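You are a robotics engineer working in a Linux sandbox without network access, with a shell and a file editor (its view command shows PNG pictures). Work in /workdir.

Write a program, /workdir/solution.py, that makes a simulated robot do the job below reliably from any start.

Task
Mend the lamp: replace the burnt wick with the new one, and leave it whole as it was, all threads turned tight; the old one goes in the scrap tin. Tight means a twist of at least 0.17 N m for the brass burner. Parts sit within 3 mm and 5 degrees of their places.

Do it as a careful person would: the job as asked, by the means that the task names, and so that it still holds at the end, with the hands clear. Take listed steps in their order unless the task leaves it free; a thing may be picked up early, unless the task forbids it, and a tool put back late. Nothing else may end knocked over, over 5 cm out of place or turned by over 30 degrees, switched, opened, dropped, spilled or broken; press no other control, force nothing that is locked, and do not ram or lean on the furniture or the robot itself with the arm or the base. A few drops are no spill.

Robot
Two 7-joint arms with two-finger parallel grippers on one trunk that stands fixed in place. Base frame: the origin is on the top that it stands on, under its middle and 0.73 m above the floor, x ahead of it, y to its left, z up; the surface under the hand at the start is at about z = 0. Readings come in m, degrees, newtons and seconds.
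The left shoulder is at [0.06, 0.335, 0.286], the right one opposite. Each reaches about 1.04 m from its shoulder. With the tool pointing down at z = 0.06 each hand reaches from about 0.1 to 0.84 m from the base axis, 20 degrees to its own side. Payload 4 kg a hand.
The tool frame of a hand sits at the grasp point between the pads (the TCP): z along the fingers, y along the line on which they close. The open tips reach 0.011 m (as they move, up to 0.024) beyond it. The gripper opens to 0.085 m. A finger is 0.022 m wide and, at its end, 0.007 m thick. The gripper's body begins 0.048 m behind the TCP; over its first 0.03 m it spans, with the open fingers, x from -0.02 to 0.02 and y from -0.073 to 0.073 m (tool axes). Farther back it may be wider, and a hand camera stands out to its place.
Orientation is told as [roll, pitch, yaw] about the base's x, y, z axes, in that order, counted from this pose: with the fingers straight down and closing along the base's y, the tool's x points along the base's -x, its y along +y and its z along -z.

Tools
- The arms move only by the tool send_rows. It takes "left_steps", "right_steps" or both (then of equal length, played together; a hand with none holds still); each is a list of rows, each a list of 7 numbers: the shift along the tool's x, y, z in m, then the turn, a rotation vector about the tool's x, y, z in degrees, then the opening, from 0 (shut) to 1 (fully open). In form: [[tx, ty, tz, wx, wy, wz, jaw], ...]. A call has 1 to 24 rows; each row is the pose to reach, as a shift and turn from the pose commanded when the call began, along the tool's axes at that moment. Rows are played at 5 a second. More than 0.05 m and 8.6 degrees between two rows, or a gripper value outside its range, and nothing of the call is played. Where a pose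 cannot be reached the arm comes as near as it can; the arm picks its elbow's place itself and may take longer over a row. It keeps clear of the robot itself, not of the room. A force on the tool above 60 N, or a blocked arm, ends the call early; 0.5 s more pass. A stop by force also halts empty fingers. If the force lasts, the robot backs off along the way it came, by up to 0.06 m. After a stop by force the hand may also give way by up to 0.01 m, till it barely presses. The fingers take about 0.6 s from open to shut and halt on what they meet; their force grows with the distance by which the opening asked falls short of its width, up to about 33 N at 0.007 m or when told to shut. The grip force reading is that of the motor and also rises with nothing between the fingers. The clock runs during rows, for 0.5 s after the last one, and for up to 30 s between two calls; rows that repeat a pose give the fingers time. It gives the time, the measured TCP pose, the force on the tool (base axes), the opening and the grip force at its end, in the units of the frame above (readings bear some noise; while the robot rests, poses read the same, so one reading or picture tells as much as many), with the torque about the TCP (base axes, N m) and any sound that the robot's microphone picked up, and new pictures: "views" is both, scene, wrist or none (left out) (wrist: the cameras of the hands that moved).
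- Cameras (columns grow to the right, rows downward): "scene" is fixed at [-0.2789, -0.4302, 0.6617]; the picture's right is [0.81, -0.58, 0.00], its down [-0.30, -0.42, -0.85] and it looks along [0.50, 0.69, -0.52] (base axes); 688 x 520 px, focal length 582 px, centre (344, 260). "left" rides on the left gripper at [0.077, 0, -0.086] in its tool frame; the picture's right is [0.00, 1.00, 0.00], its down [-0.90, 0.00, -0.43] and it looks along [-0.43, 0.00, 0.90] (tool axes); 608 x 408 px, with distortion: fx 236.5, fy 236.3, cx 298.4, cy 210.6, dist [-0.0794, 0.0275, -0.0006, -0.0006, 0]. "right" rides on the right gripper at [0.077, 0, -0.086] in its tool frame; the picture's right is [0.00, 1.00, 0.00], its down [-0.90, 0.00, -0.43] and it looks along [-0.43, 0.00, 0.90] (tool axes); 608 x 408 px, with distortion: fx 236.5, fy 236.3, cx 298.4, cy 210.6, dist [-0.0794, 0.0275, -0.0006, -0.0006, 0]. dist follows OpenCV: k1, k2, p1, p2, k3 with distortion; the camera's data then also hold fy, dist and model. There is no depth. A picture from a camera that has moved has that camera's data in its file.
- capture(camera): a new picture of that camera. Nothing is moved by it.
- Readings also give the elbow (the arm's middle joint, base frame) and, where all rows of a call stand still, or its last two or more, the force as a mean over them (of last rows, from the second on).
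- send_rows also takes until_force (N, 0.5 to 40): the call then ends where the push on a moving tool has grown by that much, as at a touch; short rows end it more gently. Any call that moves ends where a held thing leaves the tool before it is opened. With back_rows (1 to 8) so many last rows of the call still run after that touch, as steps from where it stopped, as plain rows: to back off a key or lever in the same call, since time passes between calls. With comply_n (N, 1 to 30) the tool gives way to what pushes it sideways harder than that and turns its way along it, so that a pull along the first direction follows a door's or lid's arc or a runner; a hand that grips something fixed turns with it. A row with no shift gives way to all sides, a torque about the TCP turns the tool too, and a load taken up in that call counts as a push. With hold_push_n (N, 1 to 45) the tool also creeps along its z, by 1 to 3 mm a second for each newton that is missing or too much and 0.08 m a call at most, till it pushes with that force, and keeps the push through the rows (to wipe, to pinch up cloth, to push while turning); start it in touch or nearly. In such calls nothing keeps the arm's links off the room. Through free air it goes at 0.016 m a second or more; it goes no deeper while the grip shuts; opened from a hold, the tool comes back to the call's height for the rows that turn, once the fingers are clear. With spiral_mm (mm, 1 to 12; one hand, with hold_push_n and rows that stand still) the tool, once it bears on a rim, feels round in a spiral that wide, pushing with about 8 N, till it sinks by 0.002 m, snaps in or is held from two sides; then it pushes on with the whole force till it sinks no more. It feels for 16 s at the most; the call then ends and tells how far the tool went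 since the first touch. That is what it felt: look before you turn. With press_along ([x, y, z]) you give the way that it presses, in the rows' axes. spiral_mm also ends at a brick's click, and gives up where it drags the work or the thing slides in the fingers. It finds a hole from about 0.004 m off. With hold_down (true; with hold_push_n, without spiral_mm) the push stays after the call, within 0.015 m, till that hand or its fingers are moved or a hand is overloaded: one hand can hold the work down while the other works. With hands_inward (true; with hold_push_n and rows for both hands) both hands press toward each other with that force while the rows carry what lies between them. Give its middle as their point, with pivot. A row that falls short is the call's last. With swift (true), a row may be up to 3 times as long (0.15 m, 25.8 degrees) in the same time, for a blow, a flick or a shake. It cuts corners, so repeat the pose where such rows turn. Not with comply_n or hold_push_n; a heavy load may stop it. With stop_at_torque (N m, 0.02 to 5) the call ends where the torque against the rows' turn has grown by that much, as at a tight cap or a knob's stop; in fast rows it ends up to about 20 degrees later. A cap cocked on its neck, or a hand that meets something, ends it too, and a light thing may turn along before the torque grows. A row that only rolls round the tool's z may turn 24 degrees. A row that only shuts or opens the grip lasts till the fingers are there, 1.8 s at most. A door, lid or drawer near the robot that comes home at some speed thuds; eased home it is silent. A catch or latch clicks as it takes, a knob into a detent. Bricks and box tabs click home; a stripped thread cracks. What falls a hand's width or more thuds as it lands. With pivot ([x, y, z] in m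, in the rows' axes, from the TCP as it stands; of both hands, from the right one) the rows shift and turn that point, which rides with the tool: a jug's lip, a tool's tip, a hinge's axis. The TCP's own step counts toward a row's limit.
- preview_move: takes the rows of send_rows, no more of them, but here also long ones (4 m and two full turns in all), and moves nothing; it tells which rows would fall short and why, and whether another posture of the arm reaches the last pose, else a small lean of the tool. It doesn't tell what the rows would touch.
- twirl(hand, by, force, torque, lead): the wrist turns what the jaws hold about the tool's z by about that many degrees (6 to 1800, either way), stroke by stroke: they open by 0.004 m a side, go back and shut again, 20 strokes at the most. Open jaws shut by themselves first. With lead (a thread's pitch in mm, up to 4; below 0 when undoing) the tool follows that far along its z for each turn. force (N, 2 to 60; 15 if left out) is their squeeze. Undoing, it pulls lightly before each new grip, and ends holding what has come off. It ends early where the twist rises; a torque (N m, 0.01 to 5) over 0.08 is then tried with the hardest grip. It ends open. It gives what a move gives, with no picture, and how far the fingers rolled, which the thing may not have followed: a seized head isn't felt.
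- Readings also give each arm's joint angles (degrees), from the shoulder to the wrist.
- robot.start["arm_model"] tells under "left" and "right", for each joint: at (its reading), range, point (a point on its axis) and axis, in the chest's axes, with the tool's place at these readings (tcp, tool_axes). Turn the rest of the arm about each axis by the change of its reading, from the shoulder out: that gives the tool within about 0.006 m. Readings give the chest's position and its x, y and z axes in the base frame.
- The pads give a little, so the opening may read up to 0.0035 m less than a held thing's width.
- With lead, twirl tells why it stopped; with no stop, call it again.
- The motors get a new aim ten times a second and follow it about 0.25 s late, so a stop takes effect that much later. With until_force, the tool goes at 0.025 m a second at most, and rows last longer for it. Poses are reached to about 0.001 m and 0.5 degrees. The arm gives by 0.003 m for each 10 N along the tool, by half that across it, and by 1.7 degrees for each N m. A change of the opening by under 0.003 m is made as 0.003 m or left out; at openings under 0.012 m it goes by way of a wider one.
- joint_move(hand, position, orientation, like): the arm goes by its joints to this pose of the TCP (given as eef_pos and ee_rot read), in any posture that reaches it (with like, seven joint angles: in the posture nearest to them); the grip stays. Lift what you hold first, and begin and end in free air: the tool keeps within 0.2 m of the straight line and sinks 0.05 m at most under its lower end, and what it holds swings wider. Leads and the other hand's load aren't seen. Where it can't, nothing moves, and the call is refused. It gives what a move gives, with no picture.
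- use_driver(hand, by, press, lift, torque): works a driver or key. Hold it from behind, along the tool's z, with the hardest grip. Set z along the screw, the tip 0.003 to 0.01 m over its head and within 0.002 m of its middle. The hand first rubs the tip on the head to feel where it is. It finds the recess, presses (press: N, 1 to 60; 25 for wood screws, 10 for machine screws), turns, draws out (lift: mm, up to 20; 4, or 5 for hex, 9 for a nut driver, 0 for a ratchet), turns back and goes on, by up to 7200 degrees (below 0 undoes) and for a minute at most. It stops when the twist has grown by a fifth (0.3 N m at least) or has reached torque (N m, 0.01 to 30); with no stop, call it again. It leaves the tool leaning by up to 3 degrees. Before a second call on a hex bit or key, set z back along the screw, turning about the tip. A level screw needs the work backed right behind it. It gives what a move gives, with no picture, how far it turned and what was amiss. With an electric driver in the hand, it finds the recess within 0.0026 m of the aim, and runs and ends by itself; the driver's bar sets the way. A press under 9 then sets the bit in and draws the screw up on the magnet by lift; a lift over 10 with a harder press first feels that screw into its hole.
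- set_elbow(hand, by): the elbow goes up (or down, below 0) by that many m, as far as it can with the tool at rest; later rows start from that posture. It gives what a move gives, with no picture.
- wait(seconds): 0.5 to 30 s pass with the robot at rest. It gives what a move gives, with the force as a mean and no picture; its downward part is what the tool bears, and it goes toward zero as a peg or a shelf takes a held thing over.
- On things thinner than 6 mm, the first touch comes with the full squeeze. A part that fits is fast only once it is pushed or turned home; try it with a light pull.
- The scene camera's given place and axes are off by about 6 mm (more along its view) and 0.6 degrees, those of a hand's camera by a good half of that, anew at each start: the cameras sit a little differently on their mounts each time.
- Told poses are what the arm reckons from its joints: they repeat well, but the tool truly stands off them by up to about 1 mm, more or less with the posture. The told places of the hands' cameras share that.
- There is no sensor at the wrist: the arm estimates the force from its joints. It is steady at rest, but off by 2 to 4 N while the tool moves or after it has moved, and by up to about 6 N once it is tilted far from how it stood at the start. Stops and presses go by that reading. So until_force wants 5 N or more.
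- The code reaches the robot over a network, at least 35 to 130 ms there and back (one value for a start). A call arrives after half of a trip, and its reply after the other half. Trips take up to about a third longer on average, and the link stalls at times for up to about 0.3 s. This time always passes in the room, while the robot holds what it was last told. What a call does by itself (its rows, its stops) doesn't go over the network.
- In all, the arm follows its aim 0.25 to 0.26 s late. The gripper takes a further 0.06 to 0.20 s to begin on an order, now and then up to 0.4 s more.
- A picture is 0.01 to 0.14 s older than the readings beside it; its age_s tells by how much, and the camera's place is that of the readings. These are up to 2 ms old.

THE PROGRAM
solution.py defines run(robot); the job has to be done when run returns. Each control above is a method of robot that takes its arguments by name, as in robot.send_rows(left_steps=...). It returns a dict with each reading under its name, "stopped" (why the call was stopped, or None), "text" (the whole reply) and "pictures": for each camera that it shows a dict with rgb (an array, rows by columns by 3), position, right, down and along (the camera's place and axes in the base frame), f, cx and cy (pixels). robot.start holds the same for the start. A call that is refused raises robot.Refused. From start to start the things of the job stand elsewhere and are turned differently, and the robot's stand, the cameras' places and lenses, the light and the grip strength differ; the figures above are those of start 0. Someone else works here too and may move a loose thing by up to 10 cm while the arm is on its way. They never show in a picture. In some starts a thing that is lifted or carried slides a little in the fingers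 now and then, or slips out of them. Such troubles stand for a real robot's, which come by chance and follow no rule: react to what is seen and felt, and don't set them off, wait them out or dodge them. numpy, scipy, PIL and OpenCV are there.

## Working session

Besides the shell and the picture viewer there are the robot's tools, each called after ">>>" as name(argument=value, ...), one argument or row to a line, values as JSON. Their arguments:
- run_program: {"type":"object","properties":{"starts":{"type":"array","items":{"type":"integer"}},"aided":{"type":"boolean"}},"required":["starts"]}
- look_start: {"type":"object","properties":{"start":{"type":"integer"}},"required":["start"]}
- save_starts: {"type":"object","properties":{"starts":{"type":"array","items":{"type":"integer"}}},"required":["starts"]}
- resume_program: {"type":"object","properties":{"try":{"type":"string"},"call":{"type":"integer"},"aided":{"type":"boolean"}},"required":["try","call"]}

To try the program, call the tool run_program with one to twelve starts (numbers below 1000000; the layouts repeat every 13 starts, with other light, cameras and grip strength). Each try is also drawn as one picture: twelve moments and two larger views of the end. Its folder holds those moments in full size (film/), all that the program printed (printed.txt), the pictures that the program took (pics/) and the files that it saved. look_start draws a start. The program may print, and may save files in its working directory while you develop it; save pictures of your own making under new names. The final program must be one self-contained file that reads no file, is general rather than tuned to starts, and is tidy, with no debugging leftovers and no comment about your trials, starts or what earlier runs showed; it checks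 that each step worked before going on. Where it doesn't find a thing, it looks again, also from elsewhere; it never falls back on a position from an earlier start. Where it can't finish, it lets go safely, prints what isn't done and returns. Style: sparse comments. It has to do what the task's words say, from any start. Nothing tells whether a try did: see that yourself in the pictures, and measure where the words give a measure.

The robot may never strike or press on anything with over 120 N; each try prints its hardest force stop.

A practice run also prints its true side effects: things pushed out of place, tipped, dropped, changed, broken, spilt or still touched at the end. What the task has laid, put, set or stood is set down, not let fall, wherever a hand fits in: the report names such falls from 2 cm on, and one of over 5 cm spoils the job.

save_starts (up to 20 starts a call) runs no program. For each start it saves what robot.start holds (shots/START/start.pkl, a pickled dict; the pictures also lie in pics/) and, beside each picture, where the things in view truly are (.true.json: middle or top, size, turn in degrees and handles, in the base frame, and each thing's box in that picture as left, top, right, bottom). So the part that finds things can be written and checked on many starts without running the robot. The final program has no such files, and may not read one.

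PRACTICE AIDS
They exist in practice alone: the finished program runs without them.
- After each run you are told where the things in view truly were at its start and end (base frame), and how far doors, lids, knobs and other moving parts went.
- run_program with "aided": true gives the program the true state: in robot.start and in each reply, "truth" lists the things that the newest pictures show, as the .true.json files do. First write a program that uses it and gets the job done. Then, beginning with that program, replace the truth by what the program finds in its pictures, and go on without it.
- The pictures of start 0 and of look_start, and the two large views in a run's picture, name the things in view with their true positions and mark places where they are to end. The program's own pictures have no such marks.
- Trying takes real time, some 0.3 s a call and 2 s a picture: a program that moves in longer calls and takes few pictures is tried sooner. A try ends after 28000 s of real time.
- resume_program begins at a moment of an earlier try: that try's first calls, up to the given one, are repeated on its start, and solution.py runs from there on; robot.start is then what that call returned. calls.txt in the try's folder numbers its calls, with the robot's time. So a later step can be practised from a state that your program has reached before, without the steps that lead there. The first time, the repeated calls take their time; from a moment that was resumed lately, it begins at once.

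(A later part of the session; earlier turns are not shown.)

```bash
cd /workdir && cat src/d_find* src/e_plan*
```

```text
# ---------------------------------------------------------------- finding things

AREA = np.array([(-0.3, -0.6, 0.0), (0.66, 0.6, 0.0)])


def grid(low, high, step):
    return np.stack(np.meshgrid(*(np.arange(a, b + step / 2, step) for a, b in zip(low, high)), indexing="ij"), -1)


def round_spots(shape, axis):
    """Colours of a shape's spots, and a function that places them for middles and an eye."""
    spots = [(colour, height, side * aside, above) for colour, height, aside, above in shape.spots for side in (1, -1)]
    measures = np.array([spot[1:] for spot in spots]) - (shape.height / 2, 0, 0)

    def places(middles, eye):
        sight = unit(middles - eye)
        aside = unit(np.cross(sight, axis))
        return middles[:, None] + measures @ np.stack([axis + 0 * aside, aside, np.cross(aside, sight)], 1)

    return [spot[0] for spot in spots], places


def likeness(view, spots, middles):
    """For each middle: how well the picture shows the thing there, and how much bare table it shows instead."""
    colours, places = spots
    uv = view.project(places(middles, view.centre))
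    shown = view.shows(uv)
    inner = np.array([colour not in ("table", "clear") for colour in colours])
    match = np.stack([sample(view.colours[colour], uv[:, k]) for k, colour in enumerate(colours)], 1) * shown
    bare = sample(view.colours["clear"], uv[:, inner]) * shown[:, inner]
    return match[:, inner].mean(1) ** 2 * (0.2 + 0.8 * match[:, ~inner].mean(1)), bare.mean(1)


def search(views, options, middles, allowed):
    """For each set of spots the score and place of the best middle, judged by the two pictures that show it best."""
    scores, doubts = np.zeros((2, len(views), *allowed.shape))
    worth = np.zeros(scores.shape, bool)
    for k, view in enumerate(views):
        uv = view.project(middles)
        doubts[k] = view.shows(uv) * sample(view.colours["clear"], uv)
        worth[k] = view.shows(uv) & (sample(cv2.erode(view.colours["clear"], np.ones((5, 5))), uv) < 0.5)
    worth &= allowed & (ndimage.minimum_filter(doubts * ~worth, (1, 3, 3)).max(0) < 0.9)
    for spots in options:
        for k, view in enumerate(views):
            scores[k][worth[k]], doubts[k][worth[k]] = likeness(view, spots, middles[worth[k]])
        total = np.sort(ndimage.maximum_filter(scores, (1, 3, 3)), 0)[-2:].mean(0) + 0.05 * scores.mean(0)
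        total *= allowed * ramp(ndimage.minimum_filter(doubts, (1, 3, 3)).max(0), 0.9, 0.6)
        best = np.unravel_index(np.argmax(total), total.shape)
        yield total[best], middles[best]


class Ground:
    """What the pictures show of the table top and of the space above it."""
    CORNER, FAR, CELL = np.array([-0.4, -0.7, 0.0]), np.array([0.75, 0.7, 0.36]), 0.01

    def __init__(self):
        self.points = grid(self.CORNER, self.FAR, self.CELL)
        self.empty, self.covered = np.zeros((2, *self.points.shape[:3]), bool)
        self.top = np.zeros(self.points.shape[:2], bool)
        self.room, self.margin = np.ones(self.empty.shape), np.zeros(self.top.shape)

    def add(self, view):
        uv = view.project(self.points)
        shown = view.shows(uv)
        table = shown & (sample(view.colours["table"], uv) > 0.6)
        self.top |= table[..., 0]
        self.empty |= table | shown & (sample(cv2.medianBlur(view.colours["floor"], 5), uv) > 0.5)
        self.covered |= shown

    def settle(self, posts):
        """Works out the distances to all that is neither one of these posts nor the robot."""
        full = self.covered & (self.points[..., 2] < 0.29)
        for x, y, radius, height in posts:
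            distance = apart(self.points[:, :, 0], np.array([x, y, 0]))
            self.empty |= (distance < radius + 0.03)[..., None] & (self.points[..., 2] < height + 0.06)
            self.top |= distance < radius + 0.02
            if height >= LAMP.height:
                self.empty |= (distance < 0.135)[..., None] & (self.points[..., 2] > 0.1)
        for rod in (*MAST, *PEDESTALS.values()):
            self.empty |= rod_distance(self.points, rod) < 0.035
        lumps, _ = ndimage.label(ndimage.binary_opening(full & ~self.empty, np.ones((2, 2, 2))))
        full = (lumps > 0) & np.isin(lumps, lumps[..., :3])
        self.room = ndimage.distance_transform_edt(~full) * self.CELL
        self.margin = ndimage.distance_transform_edt(np.pad(self.top, 1))[1:-1, 1:-1] * self.CELL

    def cells(self, points):
        index = np.rint((points - self.CORNER) / self.CELL).astype(int)
        return tuple(np.moveaxis(np.clip(index, 0, np.array(self.empty.shape) - 1), -1, 0))

    def distance(self, points):
        return self.room[self.cells(points)] + np.maximum(points[..., 2] - self.FAR[2], 0)

    def free_radius(self, points):
        return self.margin[self.cells(points)[:2]]

    def over_table(self, points):
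        """Whether table was seen round these places."""
        return ndimage.uniform_filter(self.top.astype(float), 17)[self.cells(points)[:2]] > 0.25


def find(views, ground, shape, avoid, near=None, lying=False):
    """The score and place of the likeliest such thing on the table. avoid: (place, radius) of where it is not."""
    height = shape.rest if lying else shape.height / 2
    low, high = AREA if near is None else (near - 0.14, near + 0.14)
    middles = grid(at_height(low, height), at_height(high, height), min(shape.radius / 4.5, 0.005))[:, :, 0]
    allowed = ground.over_table(middles)
    for place, radius in (*avoid, *((np.array(rod[0]), rod[2]) for rod in (MAST[0], *PEDESTALS.values()))):
        allowed &= apart(middles, place) > radius
    axes = turn(np.outer(np.arange(24) * np.pi / 12, Z)) @ X if lying else [Z]
    results = search(views, [round_spots(shape, axis) for axis in axes], middles, allowed)
    (score, middle), axis = max(zip(results, axes), key=lambda pair: pair[0][0])
    return score, Body(shape, middle - shape.height / 2 * axis, axis)


# ---------------------------------------------------------------- arms and routes

SIDES = ("left", "right")
PARKED = np.radians([-8, -15, 0, 65, 0, 105, 0])
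TRAVEL, OVER_LAMP, OVER_TIN, LOOK_BACK, PLAY = 0.36, 0.187, 0.06, 0.042, 0.018
CRAMPED, BLOCKED = 1.5, 10.0
MAST = (((0.0, 0.0, 0.0), (0.0, 0.0, 0.02), 0.052), ((0.0, 0.0, 0.04), (0.0, 0.0, 0.08), 0.04),
        *(((-0.1, y, 0.107), (0.053, y, 0.107), 0.012) for y in (-0.02, 0.0, 0.02)),
        ((0.0, 0.0, 0.12), (-0.15, 0.0, 0.75), 0.022), ((-0.14, 0.0, 0.72), (-0.14, 0.0, 0.85), 0.09))
PEDESTALS = {side: ((0.06, y, 0.0), (0.06, y, 0.286), 0.055) for side, y in zip(SIDES, (0.33, -0.33))}
HAND_BALLS = np.array([(0, 0.052, -0.048, 0.022), (0, -0.052, -0.048, 0.022), (0, 0.048, -0.078, 0.025),
                       (0, -0.048, -0.078, 0.025), (0, 0, -0.085, 0.04), (0, 0, -0.135, 0.046),
                       (0.08, 0, -0.098, 0.026), (0.055, 0.025, -0.165, 0.028), (0.055, -0.025, -0.165, 0.028),
                       (0, 0, -0.19, 0.047), (0, 0, -0.25, 0.047), (0, 0, -0.31, 0.052)])


def rod_distance(points, rod):
    a, b = np.array(rod[0]), np.array(rod[1])
    t = np.clip((points - a) @ (b - a) / ((b - a) @ (b - a)), 0, 1)
    return np.linalg.norm(points - a - t[..., None] * (b - a), axis=-1) - rod[2]


class Kinematics:
    def __init__(self, model, chest, chest_axes):
        self.zero = np.radians(model["at"])
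        self.limits = np.radians(model["range"])
        self.points = chest + np.array(model["point"]) @ chest_axes
        self.axes = unit(np.array(model["axis"]) @ chest_axes)
        self.tcp = chest + np.array(model["tcp"]) @ chest_axes
        self.tool = Rotation.from_matrix((np.array(model["tool_axes"]) @ chest_axes).T).as_matrix()

    def chain(self, q):
        rotation = np.broadcast_to(np.eye(3), (len(q), 3, 3))
        offset = np.zeros((len(q), 3))
        points, axes = [], []
        for j, (point, axis) in enumerate(zip(self.points, self.axes)):
            points.append(rotation @ point + offset)
            axes.append(rotation @ axis)
            angle = (q[:, j] - self.zero[j])[:, None, None]
            cross = np.cross(np.eye(3), axis)
            rotation = rotation @ (np.eye(3) + np.sin(angle) * cross + (1 - np.cos(angle)) * (cross @ cross))
            offset = points[-1] - rotation @ point
        return np.stack(points, 1), np.stack(axes, 1), rotation @ self.tcp + offset, rotation @ self.tool

    def reach(self, q, position, tool, rounds):
        """Least joint motion toward the poses, as the arm itself moves. Gives joints and what is missing."""
        for count in range(rounds + 1):
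            points, axes, tcp, now = self.chain(q)
            error = np.concatenate([position - tcp, 0.3 * rotation_between(now, tool)], -1)
            if count == rounds:
                return q, np.linalg.norm(error, axis=-1)
            slopes = np.concatenate([np.cross(axes, tcp[:, None] - points), 0.3 * axes], -1)
            square = np.swapaxes(slopes, 1, 2) @ slopes + 1e-4 * np.eye(6)
            step = (slopes @ np.linalg.solve(square, error[..., None]))[..., 0]
            step /= np.maximum(np.abs(step).max(-1, keepdims=True) / 0.5, 1)
            q = np.clip(q + step, *self.limits.T)

    def postures(self, position, tool):
        """Joint angles with several elbow places for each pose, and the index of the pose."""
        swivels = np.radians([-90, -60, -30, 0, 30, 60, 90])
        index = np.repeat(np.arange(len(position)), len(swivels))
        position, tool, swivel = position[index], tool[index], np.resize(swivels, len(index))
        q = np.tile(np.radians([0, 20, 0, 80, 0, 80, 0]), (len(index), 1))
        wrist = position - 0.31 * tool[..., 2] - self.points[1]
        q[:, 0] = (np.arctan2(wrist[:, 1], wrist[:, 0]) + 0.6 * swivel) * self.axes[0, 2]
        q[:, 2] = swivel * self.axes[0, 2]
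        q[:, 1] += 0.4 * np.abs(swivel)
        _, axes, _, now = self.chain(q)
        q[:, 6] = np.clip(np.arctan2(np.sum(np.cross(now[..., 0], tool[..., 0]) * axes[:, 6], -1),
                                     np.sum(now[..., 0] * tool[..., 0], -1)), -2.8, 2.8)
        q, missing = self.reach(q, position, tool, 25)
        return q[missing < 0.001], index[missing < 0.001]

    def balls(self, q, gap):
        """Spheres that cover the fingers, the hand and the arm, in that order."""
        points, _, tcp, tool = self.chain(q)
        fingers = [(0, s * (gap / 2 + y), z, r) for s in (1, -1) for y, z, r in ((0.003, 0.008, 0.012), (0.01, -0.015, 0.015))]
        local = np.vstack([fingers, HAND_BALLS])
        centres = [tcp[:, None] + local[:, :3] @ np.swapaxes(tool, 1, 2)]
        for a, b, shares in ((5, 3, (0.25, 0.5, 0.75, 1.0)), (3, 1, (0.2, 0.4, 0.6))):
            centres.append(points[:, [a]] + np.array(shares)[:, None] * (points[:, [b]] - points[:, [a]]))
        return np.concatenate(centres, 1), np.concatenate([local[:, 3], [0.045, 0.045, 0.05, 0.06, 0.05, 0.045, 0.045]]), tcp, tool


@dataclass
class Room:
    """What an arm has to keep clear of: posts (x, y, radius, top), rods (its own pedestal first) and the rest."""
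    posts: list
    rods: list
    ground: Ground

    def distance(self, centres, tcp, width=0.0):
        """Posts right under the hand are the ones it works on, and do not count."""
        result = self.ground.distance(centres) - width
        for x, y, radius, top in self.posts:
            out, up = np.hypot(centres[..., 0] - x, centres[..., 1] - y) - radius - width, centres[..., 2] - top
            distance = np.where((out > 0) & (up > 0), np.hypot(out, up), np.maximum(out, up))
            distance[np.hypot(tcp[:, 0] - x, tcp[:, 1] - y) < max(0.012, radius / 2)] = 1.0
            result = np.minimum(result, distance)
        return result


def lack(clearance, wanted):
    return np.maximum(1 - clearance / wanted, 0) ** 2


def posture_cost(arm, room, q, gap, load=None):
    """0 for an easy posture with room to spare, BLOCKED and more where it touches.

    The arm keeps near the robot where the cameras have not looked for walls and shelves.
    load: the held part's foot in the tool's frame, and its radius.
    """
    centres, radii, tcp, tool = arm.balls(q, gap)
    table = (centres[:, 4:, 2] - radii[4:]).min(1)
    robot = np.min([(rod_distance(centres, rod) - radii).min(1) for rod in room.rods[1:]], 0)
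    robot = np.minimum(robot, (rod_distance(centres, room.rods[0]) - radii)[:, :-7].min(1))
    things = (room.distance(centres, tcp) - radii).min(1)
    if load is not None:
        foot = tcp + (tool @ load[0][..., None])[..., 0]
        things = np.minimum(things, 1.6 * room.distance(foot[:, None], tcp, load[1])[:, 0])
        robot = np.minimum(robot, np.min([rod_distance(foot, rod) for rod in room.rods], 0) - load[1])
    joints = np.minimum(q - arm.limits[:, 0], arm.limits[:, 1] - q).min(1)
    x, y, z = np.moveaxis(centres, -1, 0)
    ahead = np.where(z + radii > 0.68, 0.44, 0.58)
    unseen = np.min([ahead - x - radii, x - radii + 0.18, 0.52 - np.abs(y) - radii], (0, 2))
    blocked = (things < 0.003) | (robot < 0.006) | (table < 0.002) | (unseen < 0.003)
    return (1.5 * lack(things, 0.03) + lack(table, 0.02) + lack(robot - 0.005, 0.04) + 0.5 * lack(joints, 0.3)
            + lack(unseen, 0.04) + 3 * np.maximum(0.45 - z[:, -4], 0) + BLOCKED * blocked)


def route_cost(arm, room, q, positions, tools, gap, load=None):
    """Follows routes (candidate, stop, ...) from the joints q. Gives each one's cost and last joints."""
    costs = []
    for k in range(1, positions.shape[1]):
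        way, rotation = positions[:, k] - positions[:, k - 1], rotation_between(tools[:, k - 1], tools[:, k])
        count = int(max(np.linalg.norm(way, axis=1).max() / 0.04, np.linalg.norm(rotation, axis=1).max() / 0.3)) + 1
        for share in np.arange(1, count + 1) / count:
            q, missing = arm.reach(q, positions[:, k - 1] + share * way, turn(share * rotation) @ tools[:, k - 1], 2)
            costs.append(posture_cost(arm, room, q, gap, load) + BLOCKED * ramp(missing, 0.001, 0.004))
    return np.max(costs, 0) + 0.5 * np.mean(costs, 0), q


def swing_cost(arm, room, start, q):
    """The cost of going by the joints from start to each of q."""
    shares = np.linspace(0.1, 1.0, 10)[:, None, None]
    between = (start + shares * (q - start)).reshape(-1, 7)
    return posture_cost(arm, room, between, FULL_GAP).reshape(len(shares), -1).max(0)


def pairs(*counts):
    return [index.ravel() for index in np.indices(counts)]


def grips(part, body, pitches):
    """Tool axes and TCP places that hold the part, and what speaks against each."""
    if body.stands:
        yaw, pitch = pairs(24, len(pitches))
        pitch = np.radians(pitches)[pitch]
        tools = righting(body.axis).T @ upright_tool(yaw * np.pi / 12) @ turn(np.outer(pitch, Y))
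        return tools, np.tile(body.point(part.hold), (len(tools), 1)), 0.5 * np.abs(pitch)
    leans = np.radians([0, 20, -20] if part is OLD_WICK else [20, 28, 36, 44])
    flip, lean = pairs(2, len(leans))
    lean, along = leans[lean], unit(at_height(body.axis, 0))
    tools = turn(np.outer(lean, np.cross(Z, along))) @ upright_tool(np.arctan2(along[1], along[0]) + flip * np.pi)
    centre = body.point(part.lying_hold)
    low = tip_reach(part.width) * np.cos(lean) + 0.011 * np.abs(np.sin(lean)) + 0.002
    back = np.maximum(low - centre[2], 0) / np.cos(lean)
    return tools, centre - back[:, None] * tools[..., 2], 0.3 * np.abs(lean - leans.mean())


def approach(body, tcps, tools):
    """The stops on the way down to grips: high above, just clear of the part, and round it."""
    clear = max(body.top[2], body.middle[2] + body.shape.radius) + 0.04
    hover = tcps - tools[..., 2] * ((tcps[:, 2] - clear) / tools[:, 2, 2])[:, None]
    return np.stack([at_height(hover, TRAVEL), hover, tcps], 1)


def carries(body, tcps, tools, ends, from_lamp, goal):
    """Routes that take the held body to one of the bodies in ends.

    Gives for each its grip's index, its end's index, its stops, their tool axes and what speaks against it.
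    """
    yaws = np.radians([0, 40, -40, 85, -85, 135, -135])
    detours = np.array([*((aside, 0.035) for aside in (0, 0.07, -0.07, 0.16, -0.16)),
                        *((aside, 0.075) for aside in (0, 0.1, -0.1)), (0, OVER_LAMP)])
    grip, end, yaw, detour = pairs(len(tcps), len(ends), len(yaws), len(detours))
    start, (aside, cruise) = tcps[grip], detours[detour].T
    change = turn(np.outer(yaws[yaw], Z)) @ (righting(body.axis) if ends[0].stands else np.eye(3))
    last = np.array([e.middle for e in ends])[end] + (change @ (start - body.middle)[..., None])[..., 0]
    last_tool = change @ tools[grip]
    hang = np.linalg.norm(start - body.foot, axis=1)
    up = np.tile(Z, (len(grip), 1)) if from_lamp else -tools[grip, :, 2]
    first = start + up * ((hang + (OVER_LAMP if from_lamp else cruise) - start[:, 2]) / up[:, 2]).clip(0)[:, None]
    hover = at_height(last, hang + {LAMP: OVER_LAMP, TIN: OVER_TIN, None: 0.035}[goal])
    before = hover - bool(goal) * LOOK_BACK * unit(at_height(last_tool[..., 0], 0))
    via = at_height((first + before) / 2 + aside[:, None] * unit(np.cross(Z, before - first)), hang + cruise)

    def shoulder(point):
        inward = point + np.minimum(apart(via, point) / 2, 0.08)[:, None] * unit(at_height(via - point, 0))
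        return at_height(inward, np.maximum(point[:, 2], via[:, 2]))

    stops = np.stack([start, first, shoulder(first), via, shoulder(before), before, hover, last, at_height(last, TRAVEL)], 1)
    shares = np.array([0, 0, 0.15, 0.5, 0.85, 1, 1, 1, 1])
    axes = turn(shares[:, None] * rotation_between(tools[grip], last_tool)[:, None]) @ tools[grip][:, None]
    length = np.linalg.norm(np.diff(stops[:, 1:6], axis=1), axis=2).sum(1)
    return grip, end, stops, axes, length + 0.03 * np.abs(yaws[yaw]) + 1.5 * cruise
```

```bash
cd /workdir && cat src/f_hands* src/g_scene*
```

```text
# ---------------------------------------------------------------- the robot's controls

class Hand:
    """One arm with its gripper and camera. readings is shared between the two; aim is the pose last commanded."""

    def __init__(self, robot, side, readings):
        self.robot, self.side, self.readings = robot, side, readings
        self.arm = Kinematics(readings["arm_model"][side], np.array(readings["chest position"]),
                              np.array(readings["chest axes"]))
        self.aim, self.opening = (self.position, self.tool), 1.0
        self.mount = Mount(self.picture(), *self.aim)
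        joints, _, (tcp,), (tool,) = self.arm.chain(PARKED[None])
        self.parking = tcp, tool
        self.parked_rods = [(joints[0, 1], joints[0, 3], 0.06), (joints[0, 3], joints[0, 5], 0.055), (joints[0, 5], tcp, 0.075)]

    def read(self, name):
        return np.array(self.readings[f"{self.side}_{name}"], float)

    @property
    def position(self):
        return self.read("eef_pos")

    @property
    def tool(self):
        return Rotation.from_euler("xyz", self.read("ee_rot"), degrees=True).as_matrix() @ DOWN

    @property
    def joints(self):
        return np.radians(self.read("joint angles"))

    @property
    def gap(self):
        return float(self.read("finger_gap"))

    def call(self, control, **arguments):
        """Gives why the call was stopped, or an empty text."""
        reply = getattr(self.robot, control)(**arguments)
        self.readings.update(reply)
        return reply["stopped"] or ""

    def row(self, position, tool):
        start, axes = self.aim
        steps = np.concatenate([(position - start) @ axes, np.degrees(rotation_between(axes, tool) @ axes)])
        return np.append(steps, self.opening)

    def play(self, rows, **options):
        (start, axes), rows = self.aim, np.array(rows)
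        stopped = self.call("send_rows", **{f"{self.side}_steps": rows.tolist()}, **options)
        self.aim = start + axes @ rows[-1, :3], axes @ turn(np.radians(rows[-1, 3:6]))
        if stopped or np.linalg.norm(self.aim[0] - self.position) > 0.005:
            self.aim = self.position, self.tool
        return stopped

    def glide(self, position, tool=None, step=0.04, **options):
        """Goes straight to the pose. Gives why it was stopped, or an empty text."""
        tool = self.aim[1] if tool is None else tool
        for _ in range(4):
            row = self.row(position, tool)
            count = int(max(np.linalg.norm(row[:3]) / step, np.linalg.norm(row[3:6]) / 8)) + 1
            stopped = self.play([np.append(row[:6] * k / count, self.opening) for k in range(1, min(count, 24) + 1)], **options)
            if stopped or count <= 24:
                break
        return stopped

    def move(self, position, tool=None, step=0.04):
        stopped = self.glide(position, tool, step)
        if stopped:
            raise Trouble(stopped)
        if np.linalg.norm(self.position - position) > 0.006:
            raise Trouble(f"the {self.side} hand fell short")

    def feel(self, position, tool=None, force=6, step=0.004):
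        """Goes slowly toward the pose till it meets something. Gives whether it did."""
        return self.touched(self.glide(position, tool, step, until_force=force))

    def level(self, z):
        """The commanded place, at another height."""
        return at_height(self.aim[0], z)

    def roll(self, degrees, deeper=0.0, per_row=10, **options):
        """Turns about the tool's axis. Gives whether a rising twist stopped it."""
        count = int(np.ceil(abs(degrees) / per_row))
        rows = [[0, 0, deeper, 0, 0, degrees * k / count, self.opening] for k in range(count + 1)]
        return self.touched(self.play(rows, **options))

    @staticmethod
    def touched(stopped):
        if stopped and "asked" not in stopped:
            raise Trouble(stopped)
        return bool(stopped)

    def grip(self, gap):
        self.opening = float(np.clip(gap / FULL_GAP, 0, 1))
        self.play([[0, 0, 0, 0, 0, 0, self.opening]])

    def can_follow(self, positions, tools):
        rows = [self.row(position, tool).tolist() for position, tool in zip(positions, tools)]
        try:
            return "fall short" not in self.robot.preview_move(**{f"{self.side}_steps": rows})["text"]
        except self.robot.Refused:
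            return False

    def swing_to(self, q, position, tool):
        orientation = Rotation.from_matrix(tool @ DOWN).as_euler("xyz", degrees=True)
        try:
            stopped = self.call("joint_move", hand=self.side, position=position.tolist(),
                                orientation=orientation.tolist(), like=np.degrees(q).tolist())
        except self.robot.Refused:
            return False
        self.aim = (position, tool) if np.linalg.norm(position - self.position) < 0.002 else (self.position, self.tool)
        if stopped:
            raise Trouble(stopped)
        return True

    def picture(self):
        return self.robot.capture(camera=self.side)["pictures"][self.side]

    def look(self):
        return View(self.picture(), self.position, self.tool, self.gap, self.mount)
# ---------------------------------------------------------------- what is where

FOUND = {LAMP: 0.5, TIN: 0.8, NEW_WICK: 0.38, OLD_WICK: 0.38, BURNER: 0.45, CHIMNEY: 0.4}


class Scene:
    """places: the things on the table. fitted: the parts on the lamp, from the bottom up."""

    def __init__(self):
        self.ground = Ground()
        self.places = {}
        self.missing = [LAMP, TIN, NEW_WICK]
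        self.fitted = [OLD_WICK, BURNER, CHIMNEY]
        self.tight, self.loose, self.scrapped = True, False, False

    def seat(self, part):
        rise = THREAD_RISE if part is BURNER and self.loose else 0.0
        return Body(part, self.places[LAMP].point(part.seat + rise), self.places[LAMP].axis)

    def body(self, part):
        return self.seat(part) if part in self.fitted else self.places[part]

    def lose(self, thing):
        if thing in self.fitted:
            self.fitted.remove(thing)
        if thing not in self.missing:
            self.missing.append(thing)

    def posts(self, without=None):
        posts = []
        for thing, body in self.places.items():
            if thing is LAMP:
                on = [part for part in self.fitted if part is not without]
                radius, top = max([0.008] + [p.radius for p in on]), max([LAMP.height] + [p.seat + p.height for p in on])
                posts += [(*body.foot[:2], *size) for size in ((0.064, 0.015), (0.056, 0.09), (0.045, 0.112), (radius, top))]
            elif thing is not without and body.stands:
                posts.append((*body.foot[:2], thing.radius, body.top[2]))
            elif thing is not without:
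                inset = min(thing.radius, thing.height / 2)
                heights = np.linspace(inset, thing.height - inset, 2 + round(thing.height / thing.radius / 2))
                posts += [(*body.point(h)[:2], 1.2 * thing.radius, 2 * thing.rest) for h in heights]
        return posts

    def take_in(self, views):
        for view in views:
            self.ground.add(view)
        self.identify(views)
        self.ground.settle(self.posts())

    def identify(self, views, near=False):
        """Looks for the missing things in these pictures."""
        for thing in list(self.missing):
            old = self.places.get(thing)
            if near and old is None:
                continue
            avoid = [(body.middle, other.radius + 0.008) for other, body in self.places.items() if other not in self.missing]
            postures = (not old.stands,) if near else {LAMP: (False,), TIN: (True,)}.get(thing, (False, True))
            score, body = max((find(views, self.ground, thing, avoid, old.middle if near else None, lying) for lying in postures),
                              key=lambda found: found[0])
            if score > FOUND[thing] * (0.8 if near else 1):
                self.places[thing] = body
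                self.missing.remove(thing)

    def notice(self, view):
        """Follows up things whose places show bare table."""
        for thing, body in self.places.items():
            if likeness(view, round_spots(thing, body.axis), body.middle[None])[1][0] > 0.6:
                self.lose(thing)
        if self.missing:
            names = ", ".join(thing.name for thing in self.missing)
            self.identify([view], near=True)
            raise Trouble(f"not where it was: {names}")

    def measure(self, views, thing, others=(), calibrate=False):
        """Measures a thing on the table afresh, where it was or nearby."""
        old = self.places[thing]
        for again in (False, True):
            body = replace(self.places[thing], shape=stacked(self.fitted) if thing is LAMP else thing)
            if body.stands:
                body, support = fit(views, replace(body, foot=at_height(body.top, 0), axis=Z), STANDING, others, calibrate=calibrate)
            else:
                body, support = fit(views, body, LYING, others, reaches=(20, 14, 10, 7, 4, 3, 2, 2))
            if support > SUPPORT:
                break
            self.lose(thing)
            if not again:
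                self.identify(views[-1:], near=True)
            if thing in self.missing:
                raise Trouble(f"the {thing.name} is not to be seen")
        self.places[thing] = replace(body, shape=thing)
        if apart(body.middle, old.middle) > 0.02:
            raise Trouble(f"the {thing.name} has moved")

    def lamp_is_lifted(self, view, held):
        lamp, _ = fit([view], replace(self.places[LAMP], shape=stacked(self.fitted)), (*STANDING, shift(Z, 0.01)), [held])
        return lamp.foot[2] > 0.005

    def on_seat(self, view, part):
        """Where the part sits on the lamp, or None if it is not seen there."""
        others = [self.seat(other) for other in self.fitted if other is not part]
        freedoms = (shift(X, 0.001), shift(Y, 0.001), shift(Z, 0.0005), swing(X, 0.02), swing(Y, 0.02))
        body, support = fit([view], self.seat(part), freedoms, others, reaches=(4, 3, 2, 2))
        placed = np.linalg.norm(body.foot - self.seat(part).foot) < 0.003 and body.axis[2] > np.cos(0.07)
        return body if placed and support > (0.33 if part is BURNER else SUPPORT) else None

    def burner_rise(self, view):
        """How far the burner stands above the end of its thread."""
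        lamp, freedoms = self.places[LAMP], (shift(X, 0.0001), shift(Y, 0.0001), shift(Z, 0.002))
        starts = [Body(BURNER, lamp.point(BURNER.seat + rise), lamp.axis) for rise in np.arange(7) * 0.0015]
        body, _ = max((fit([view], start, freedoms, [self.seat(self.fitted[0])], reaches=(3, 2, 2)) for start in starts),
                      key=lambda found: found[1])
        return max(body.foot[2] - starts[0].foot[2], 0.0)

    def shows_in_tin(self, view):
        """Whether the old wick's black end is seen against the tin's floor."""
        floor = at_height(self.places[TIN].middle, 0) + grid((-0.03, -0.03, 0.01), (0.03, 0.03, 0.045), 0.005)
        uv = view.project(floor)
        return np.mean(view.shows(uv) * sample(view.colours["dark"], uv)) > 0.02

    def free_spots(self, part, source, shoulder):
        """Some places on the table to set the part, each with what speaks against it."""
        points = grid((0.0, -0.42, 0.0), (0.4, 0.42, 0.0), 0.015).reshape(-1, 3)
        free = np.minimum(self.ground.free_radius(points), self.ground.distance(points + 0.12 * Z))
        for x, y, radius, _ in self.posts(without=part):
            free = np.minimum(free, apart(points, np.array([x, y, 0])) - radius)
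        against = 10 * np.maximum(0.1 - free, 0) + apart(points, source)
        against += 5 * np.maximum(np.abs(apart(points, shoulder) - 0.4) - 0.15, 0)
        against[free < part.radius + 0.025] = np.inf
        spots = []
        while len(spots) < 6 and np.isfinite(against.min()):
            best = np.argmin(against)
            spots.append((Body(part, points[best], Z), against[best]))
            against[apart(points, points[best]) < 0.06] = np.inf
        return spots
```

```bash
cd /workdir && cat src/h_job*
```

```text
# ---------------------------------------------------------------- the job

LOOKOUTS = ((((0.22, 0.16, 0.42), 0), ((0.19, 0.14, 0.42), 90), ((0.28, 0.10, 0.42), 150)),
            (((0.33, 0.03, 0.37), 40), ((0.17, -0.08, 0.37), -120), ((0.30, 0.28, 0.37), 110)))
PECKS = [[0 * X, *(turn(angle * Z) @ X * radius for angle in np.arange(count) * 4 * np.pi / count)]
         for radius, count in ((0.0005, 3), (0.0009, 5), (0.0015, 7))]
STROKE, GENTLE = 120, 0.0012


class Job:
    def __init__(self, robot):
        readings = dict(robot.start)
        self.hands = [Hand(robot, side, readings) for side in SIDES]
        self.first_views = [hand.look() for hand in self.hands]
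        self.scene = Scene()
        self.hand = None
        self.held = None
        self.regrip = False

    # ---- the course of the job

    def left_to_do(self):
        scene, tasks = self.scene, []
        if not scene.scrapped:
            tasks.append("old wick into the tin")
        tasks += [f"{part.name} onto the lamp" for part in MENDED if part not in scene.fitted or OLD_WICK in scene.fitted]
        return tasks if scene.tight and BURNER in scene.fitted else [*tasks, "burner tight"]

    def next_carry(self):
        fitted = self.scene.fitted
        if OLD_WICK in fitted:
            part = self.held.shape if self.held else fitted[-1]
            return part, TIN if part is OLD_WICK else None
        if self.held:
            part = self.held.shape
        else:
            part = OLD_WICK if not self.scene.scrapped else MENDED[len(fitted)]
        if part is OLD_WICK:
            return part, TIN
        return part, LAMP if self.scene.scrapped and part is MENDED[len(fitted)] else None

    def step(self):
        scene = self.scene
        if scene.missing and not self.held:
            self.survey()
        elif scene.fitted == [OLD_WICK, BURNER] and not scene.loose:
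            self.unscrew()
        elif scene.fitted == [NEW_WICK, BURNER] and not scene.tight:
            if not self.tighten():
                self.unscrew()
                self.pick(BURNER, LAMP)
        else:
            part, goal = self.next_carry()
            if not self.held:
                if goal is LAMP and not scene.body(part).stands:
                    self.regrip = True
                self.pick(part, None if self.regrip else goal)
            self.place(None if self.regrip or scene.missing else goal)

    def work(self):
        self.draw_in()
        for _ in range(40):
            if not self.left_to_do():
                return
            try:
                self.step()
            except Trouble as trouble:
                print(f"Trying again: {trouble}")
                self.recover()
        raise GiveUp("too many attempts")

    def recover(self):
        hand = self.hand
        if self.held:
            hand.grip(0)
            if hand.gap > 0.012:
                self.regrip |= abs(hand.gap - self.held.shape.width) > 0.003
                return
            self.scene.lose(self.held.shape)
            self.held, self.regrip = None, False
        if hand:
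            hand.grip(max(hand.gap + 0.015, 0.04))
            self.rise()

    def finish(self):
        """Sets down what is still held and takes the hands away."""
        if self.held:
            try:
                self.place(None)
            except (Trouble, GiveUp):
                self.hand.feel(self.hand.level(0.02))
                self.held = None
                self.recover()
        self.take_turn(None)

    # ---- getting about

    def room(self, hand, without=None):
        other, = (other for other in self.hands if other is not hand)
        rods = [PEDESTALS[hand.side], PEDESTALS[other.side], *MAST, *other.parked_rods]
        return Room(self.scene.posts(without), rods, self.scene.ground)

    def draw_in(self):
        for hand in self.hands:
            shoulder = hand.arm.points[1]
            out = at_height(hand.position - shoulder, 0)
            hand.glide(at_height(shoulder + 0.3 * unit(out), max(hand.position[2], 0.42)))
        for hand in self.hands:
            hand.swing_to(PARKED, *hand.parking)

    def rise(self):
        hand = self.hand
        if hand.position[2] < TRAVEL - 0.01:
            hand.glide(at_height(hand.position, TRAVEL))

    def take_turn(self, hand):
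        """One hand works at a time; the other is parked."""
        if self.hand and self.hand is not hand:
            self.rise()
            if not self.swing(PARKED[None], *self.hand.parking):
                raise GiveUp(f"the {self.hand.side} arm cannot get out of the way")
        self.hand = hand

    def swing(self, postures, position, tool):
        """Goes by the joints to the pose, directly or by way of one in front of the robot."""
        hand, room = self.hand, self.room(self.hand)
        for direct in (True, False):
            if not direct:
                front = np.array([0.3, hand.arm.points[1][1] / 3, 0.42]), upright_tool(np.pi)
                between, _ = hand.arm.postures(front[0][None], front[1][None])
                hand.swing_to(between[np.argmin(np.abs(between[:, 2]))], *front)
            cost = swing_cost(hand.arm, room, hand.joints, postures)
            best = np.argmin(cost + 0.05 * np.abs(postures - hand.joints).max(1))
            if cost[best] < (0.6 if direct else 1.5) and hand.swing_to(postures[best], position, tool):
                return True
        return False

    def travel(self, hand, position, tool, postures=None):
        self.take_turn(hand)
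        self.rise()
        if postures is None:
            postures, _ = hand.arm.postures(position[None], tool[None])
        return len(postures) > 0 and self.swing(postures, position, tool)

    def survey(self):
        scene = self.scene
        views, self.first_views = self.first_views, []
        if LAMP not in scene.missing:
            self.look_on_lamp()
        if OLD_WICK in scene.missing and TIN not in scene.missing:
            self.hover_over(OLD_WICK, Body(OLD_WICK, at_height(scene.places[TIN].middle, TIN_FLOOR), Z), None, look_only=True)
            if scene.shows_in_tin(self.hand.look()):
                scene.missing.remove(OLD_WICK)
                scene.places.pop(OLD_WICK, None)
                scene.scrapped = True
        for lookouts in LOOKOUTS:
            if not scene.missing:
                return
            for hand in sorted(self.hands, key=lambda hand: hand is not self.hand):
                side = np.sign(hand.arm.points[1][1])
                for position, yaw in lookouts:
                    if self.travel(hand, np.array(position) * (1, side, 1), upright_tool(np.radians(side * yaw))):
                        hand.grip(FULL_GAP)
                        views.append(hand.look())
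            scene.take_in(views)
        if scene.missing:
            raise GiveUp("cannot find the " + " or the ".join(thing.name for thing in scene.missing))

    def look_on_lamp(self):
        """A part that has slipped may have dropped onto its seat."""
        scene = self.scene
        worn = [OLD_WICK, BURNER, CHIMNEY] if OLD_WICK in scene.fitted or OLD_WICK in scene.missing else MENDED
        for part in worn[len(scene.fitted):][:1]:
            if part in scene.missing:
                self.hover_over(part, scene.seat(part), None, look_only=True)
                view = self.hand.look()
                scene.measure([view], LAMP)
                if scene.on_seat(view, part):
                    scene.missing.remove(part)
                    scene.places.pop(part, None)
                    scene.fitted.append(part)

    # ---- planning

    def ends(self, hand, body, goal):
        """Where the part may go, each with what speaks against it."""
        part = body.shape
        if goal is LAMP:
            return [(self.scene.seat(part), 0.0)]
        if goal is TIN:
            middle = at_height(self.scene.places[TIN].middle, TIN_FLOOR + (part.height / 2 if body.stands else part.rest))
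            axis = Z if body.stands else body.axis
            return [(Body(part, middle - part.height / 2 * axis, axis), 0.0)]
        return self.scene.free_spots(part, body.middle, hand.arm.points[1])

    def routes(self, hand, body, q, tcps, tools, goal):
        """Carries from these grips: the grip's index, stops, tool axes and cost of each (inf where it cannot be done)."""
        ends = self.ends(hand, body, goal)
        if not ends:
            raise GiveUp("no free place on the table")
        from_lamp = apart(body.foot, self.scene.places[LAMP].foot) < 0.09 and body.foot[2] > 0.1
        grip, end, stops, axes, against = carries(body, tcps, tools, [e for e, _ in ends], from_lamp, goal)
        against += np.array([cost for _, cost in ends])[end]
        room, part = self.room(hand, without=body.shape), body.shape
        foot = ((body.foot - tcps)[:, None] @ tools)[grip, 0]
        lift, q = route_cost(hand.arm, room, q[grip], stops[:, :2], axes[:, :2], part.width)
        cost, q = route_cost(hand.arm, room, q, stops[:, 1:7], axes[:, 1:7], part.width, (foot, part.radius))
        put, _ = route_cost(hand.arm, room, q, stops[:, 6:], axes[:, 6:], part.width + PLAY)
        return grip, stops, axes, np.where(np.max([lift, cost, put], 0) < BLOCKED, lift / 2 + cost + put + against, np.inf)

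    def ways_to_hold(self, part, body, goal, pitches, carry, stroke=0):
        """(cost, hand, joints high above, stops, tool) of the best ways to take the part, the best first."""
        ways = []
        tools, tcps, against = grips(part, body, pitches)
        stops = approach(body, tcps, tools)
        for hand in self.hands:
            high, index = hand.arm.postures(stops[:, 0], tools)
            if not len(high):
                continue
            axes, room = np.repeat(tools[index][:, None], 3, 1), self.room(hand, without=part)
            worst, low = route_cost(hand.arm, room, high, stops[index], axes, part.width + PLAY)
            if stroke:
                turned = tools[index] @ turn(np.radians(stroke) * Z)
                twisting, _ = route_cost(hand.arm, room, low, stops[index][:, [2, 2]], np.stack([tools[index], turned], 1), part.width + PLAY)
                worst = np.maximum(worst, twisting)
            cost = worst + against[index] + 0.1 * np.abs(high[:, 2]) + 0.05 * np.abs(high[:, 6]) + 0.2 * (hand is not self.hand)
            order = [k for k in np.argsort(cost) if worst[k] < BLOCKED]
            _, firsts = np.unique(index[order], return_index=True)
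            keep = np.array(order, int)[np.sort(firsts)][:24 if goal else 6]
            if carry and len(keep):
                grip, _, _, costs = self.routes(hand, body, low[keep], tcps[index[keep]], tools[index[keep]], goal)
                cost[keep] += [costs[grip == k].min() for k in range(len(keep))]
            ways += [(cost[k], hand, high[k], stops[index[k]], tools[index[k]]) for k in keep if np.isfinite(cost[k])]
        return sorted(ways, key=lambda way: way[0])

    # ---- taking hold

    def hover_over(self, part, body, goal, stroke=0, look_only=False):
        """Brings a hand just above the part, looking on the way. Gives the tool's axes for the grip."""
        scene = self.scene
        carry = not (look_only or stroke)
        for pitches in ((0,), (0, 14, -14, 27, -27, 40, -40))[:1 if stroke else 2]:
            ways = self.ways_to_hold(part, body, goal, pitches, carry, stroke)
            if ways and ways[0][0] < CRAMPED:
                break
        if not ways and goal and carry:
            self.regrip = True
            ways = self.ways_to_hold(part, body, None, pitches, carry)
        for cost, hand, q, stops, tool in ways[:8]:
            if self.travel(hand, stops[0], tool, q[None]) and hand.can_follow(stops[1:], [tool, tool]):
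                break
        else:
            raise GiveUp(f"no hand reaches the {part.name}")
        hand.grip(part.width + PLAY)
        view = hand.look()
        if not look_only:
            scene.notice(view)
            scene.take_in([view])
        if cost < CRAMPED:
            hand.move(stops[1], tool)
        elif hand.feel(stops[1], tool, force=10):
            raise Trouble(f"something is in the way to the {part.name}")
        return tool

    def calibrate(self, thing):
        """Turns the hand about its axis to learn where its camera sits."""
        hand = self.hand
        position, tool, views = hand.position, hand.tool, [hand.look()]
        turned = tool @ turn(np.outer(np.radians([65, -65, 100, -100, 35, -35]), Z))
        cost, _ = route_cost(hand.arm, self.room(hand, without=thing), np.tile(hand.joints, (6, 1)),
                             np.tile(position, (6, 2, 1)), np.stack([tool + 0 * turned, turned], 1), hand.gap)
        for axes in turned[cost < 0.6][:2]:
            if hand.can_follow([position], [axes]):
                hand.move(position, axes)
                views.append(hand.look())
                hand.move(position, tool)
        self.scene.measure(views, thing, calibrate=True)

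    def grasp(self, part, goal=None, stroke=0):
        scene = self.scene
        thing = LAMP if part in scene.fitted else part
        tool = self.hover_over(part, scene.body(part), goal, stroke)
        hand = self.hand
        if hand.mount.checks < 2 and scene.body(part).stands:
            self.calibrate(thing)
        for _ in range(3):
            view = hand.look()
            scene.measure([view], thing)
            body = scene.body(part)
            tools, tcps, _ = grips(part, body, (0,))
            if body.stands:
                tcp = tcps[0]
            else:
                best = np.argmin(np.linalg.norm(rotation_between(tool, tools), axis=1))
                tool, tcp = tools[best], tcps[best]
            hover = approach(body, tcp[None], tool[None])[0, 1]
            far = np.linalg.norm(hover - hand.position) > 0.005
            hand.move(hover, tool)
            if not far:
                break
        if hand.feel(tcp, tool, force=7):
            raise Trouble(f"the fingers did not get round the {part.name}")
        scene.measure([hand.look()], thing)
        if np.linalg.norm(scene.body(part).middle - body.middle) > 0.003:
            raise Trouble(f"the {part.name} is not between the fingers")
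        body, position, tool = scene.body(part), hand.position, hand.tool
        hand.grip(0)
        if abs(hand.gap - part.width) > 0.002:
            if thing is LAMP and not scene.on_seat(view, part):
                scene.lose(part)
            raise Trouble(f"a bad grip on the {part.name}")
        return Body(part, (body.foot - position) @ tool * (X + Z), unit((Z if body.stands else body.axis) @ tool * (X + Z)))

    def pick(self, part, goal):
        scene = self.scene
        self.held = self.grasp(part, goal)
        hand, start = self.hand, self.hand.aim[0]
        if part not in scene.fitted:
            del scene.places[part]
            return
        scene.fitted.remove(part)
        if hand.feel(start + 0.012 * Z, force=7) or scene.lamp_is_lifted(hand.look(), self.held_body()):
            hand.move(start, step=0.003)
            scene.fitted.append(part)
            self.held, scene.loose = None, scene.loose and part is not BURNER
            raise Trouble(f"the {part.name} does not come off")
        hand.move(hand.level(start[2] + 0.045), step=0.005)

    def take_anew(self, tool):
        """Goes back for the next stroke, to where the burner has got to. Gives how high it stands on its thread."""
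        hand, scene = self.hand, self.scene
        hand.glide(hand.aim[0], tool)
        view = hand.look()
        scene.measure([view], LAMP)
        rise = scene.burner_rise(view)
        hand.move(scene.places[LAMP].point(BURNER.seat + BURNER.hold + rise))
        hand.grip(0)
        if abs(hand.gap - BURNER.width) > 0.003:
            raise Trouble("a bad grip on the burner")
        return rise

    def unscrew(self):
        """Each stroke bears down a little, so that the lamp does not turn along."""
        self.grasp(BURNER, stroke=-STROKE)
        hand, tool, self.scene.tight = self.hand, self.hand.aim[1], False
        for count in range(12):
            rise = self.take_anew(tool) if count else 0.0
            hand.roll(-STROKE, 0.001 if count else 0.0018)
            hand.grip(BURNER.width + PLAY)
            if count >= 6 and rise > 0.0023:
                break
        self.scene.loose = True

    def tighten(self):
        """Gives whether the burner went home. The twist is read as what the wrist loses when the fingers open."""
        self.grasp(BURNER, stroke=STROKE)
        hand, tool, self.scene.loose = self.hand, self.hand.aim[1], False
        lowest, twist = THREAD_RISE, 0.0
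        for count in range(14):
            if count:
                lowest = min(lowest, self.take_anew(tool))
            firm = twist > 0.2
            if firm or hand.roll(STROKE - 10, 0.0017, per_row=6 if lowest > 0.001 else 4.8, stop_at_torque=0.3):
                hand.roll(8, 0.0017 if firm else 0.001, per_row=2)
            twist = hand.read("moment")[2]
            hand.grip(BURNER.width + PLAY)
            twist -= hand.read("moment")[2]
            if twist > (0.2 if firm else 0.3):
                self.scene.tight = lowest < 0.0013
                break
        return self.scene.tight

    # ---- carrying and letting go

    def held_body(self, view=None):
        """Where the held part is; with a picture, after measuring how it sits in the fingers."""
        hand, held = self.hand, self.held
        position, tool = hand.position, hand.tool
        body = Body(held.shape, position + tool @ held.foot, tool @ held.axis)
        if view is None:
            return body
        if hand.gap < 0.012:
            raise Trouble(f"the {held.shape.name} has slipped out")
        across, closing = np.cross(tool[:, 1], body.axis), tool[:, 1]
        (body, support), (slid, slid_support) = (
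            fit([view], body, (shift(across, 0.001 * k), shift(body.axis, 0.0003 * k), swing(closing, 0.004 * k),
                               shift(closing, 0.0003), swing(across, 0.003)), reaches=reaches)
            for k, reaches in ((1, (4, 3, 2, 2)), (20, (16, 12, 8, 6, 4, 3, 2, 2))))
        if slid_support > max(support + 0.12, SUPPORT):
            body = slid
            self.held = Body(held.shape, (body.foot - position) @ tool, body.axis @ tool)
        return body

    def place(self, goal):
        hand, scene = self.hand, self.scene
        body = self.held_body()
        part = body.shape
        _, stops, axes, cost = self.routes(hand, body, hand.joints[None], hand.position[None], hand.tool[None], goal)
        for best in np.argsort(cost)[:8]:
            if np.isfinite(cost[best]) and hand.can_follow(stops[best, 1:], axes[best, 1:]):
                break
        else:
            if goal is None:
                raise GiveUp(f"nowhere to take the {part.name}")
            self.regrip = True
            raise Trouble(f"no way to the {goal.name}")
        stops, axes = stops[best], axes[best]
        hand.move(stops[1], axes[1], 0.02)
        view = hand.look()
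        sunk = max(self.held_body().foot[2] - self.held_body(view).foot[2], 0) * Z
        if goal:
            scene.notice(view)
        for position, tool in zip(stops[2:6], axes[2:6]):
            hand.move(position + sunk, tool, 0.02)
        if goal is LAMP:
            self.fit_on(part)
        else:
            self.set_down(part, goal)
        self.regrip = False

    def right_held(self):
        """Measures the held part and turns it upright. Gives the picture and the part."""
        hand = self.hand
        for _ in range(3):
            view = hand.look()
            body = self.held_body(view)
            if not body.stands or body.axis[2] > np.cos(0.012):
                break
            hand.move(hand.position, righting(body.axis) @ hand.tool)
        return view, body

    def set_down(self, part, goal):
        hand, scene = self.hand, self.scene
        view, body = self.right_held()
        target = at_height(body.middle, 0)
        if goal is TIN:
            scene.measure([view], TIN, others=[body])
            target = at_height(scene.places[TIN].middle, TIN_FLOOR)
        elif not scene.missing:
            scene.notice(view)
        target = target + (part.height / 2 if body.stands else part.rest) * Z
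        tcp = hand.position + target - body.middle
        hand.move(at_height(tcp, hand.position[2]), step=0.02)
        touched = hand.feel(tcp + 0.005 * Z) or hand.feel(tcp - 0.012 * Z, step=GENTLE)
        if not touched or hand.position[2] > tcp[2] + 0.008:
            hand.move(hand.position + 0.035 * Z, step=0.02)
            raise Trouble(f"the {part.name} did not come to rest")
        body = self.release(0.012)
        view = hand.look()
        if goal is TIN and scene.shows_in_tin(view):
            scene.scrapped = True
        else:
            scene.places[part] = replace(body, foot=at_height(body.foot, 0), axis=Z)
            scene.measure([view], part)

    def release(self, play):
        hand, body = self.hand, self.held_body()
        self.held = None
        hand.grip(body.shape.width + play)
        hand.move(approach(body, hand.position[None], hand.tool[None])[0, 1], step=0.02)
        return body

    def fit_on(self, part):
        """Lowers the held part onto the lamp; where it meets a rim, it lifts and tries beside, then looks again."""
        hand, scene = self.hand, self.scene
        lookout = hand.aim[0]
        for pecks in PECKS:
            view, body = self.right_held()
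            scene.measure([view], LAMP, others=[body])
            seat, tool, start = scene.seat(part), hand.tool, hand.position
            wick = scene.on_seat(view, NEW_WICK) if part is BURNER else None
            entry = at_height(wick.top if wick else scene.places[LAMP].point(part.meets), part.meets) + start - body.foot
            home = seat.foot + start - body.foot
            way = (home - entry) / (entry[2] - home[2])
            hand.move(at_height(entry, start[2]), tool, 0.02)
            above = entry[2] + 0.004
            for peck in pecks:
                hand.feel(home + peck - way * (above - home[2]), tool)
                hand.feel(home + peck + way * 0.008, tool, step=GENTLE)
                if hand.position[2] < home[2] + 0.002:
                    return self.leave_on(part)
                above = hand.position[2] + 0.004
                hand.move(hand.level(above), step=0.005)
            hand.move(hand.level(start[2]), step=0.005)
            hand.move(at_height(lookout, start[2]), step=0.02)
        self.regrip = True
        raise Trouble(f"the {part.name} does not go on")

    def leave_on(self, part):
        scene = self.scene
        scene.fitted.append(part)
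        self.release(PLAY)
        view = self.hand.look()
        scene.measure([view], LAMP)
        if not scene.on_seat(view, part):
            scene.lose(part)
            raise Trouble(f"the {part.name} is not seen on its seat")


def run(robot):
    job = Job(robot)
    try:
        job.work()
    except (GiveUp, Trouble, robot.Refused) as reason:
        print(f"Stopping: {reason}")
    try:
        job.finish()
    except (GiveUp, Trouble, robot.Refused) as reason:
        print(f"The hands could not be put away: {reason}")
    left = job.left_to_do()
    print("Not done: " + ", ".join(left) if left else "The lamp is mended.")
```

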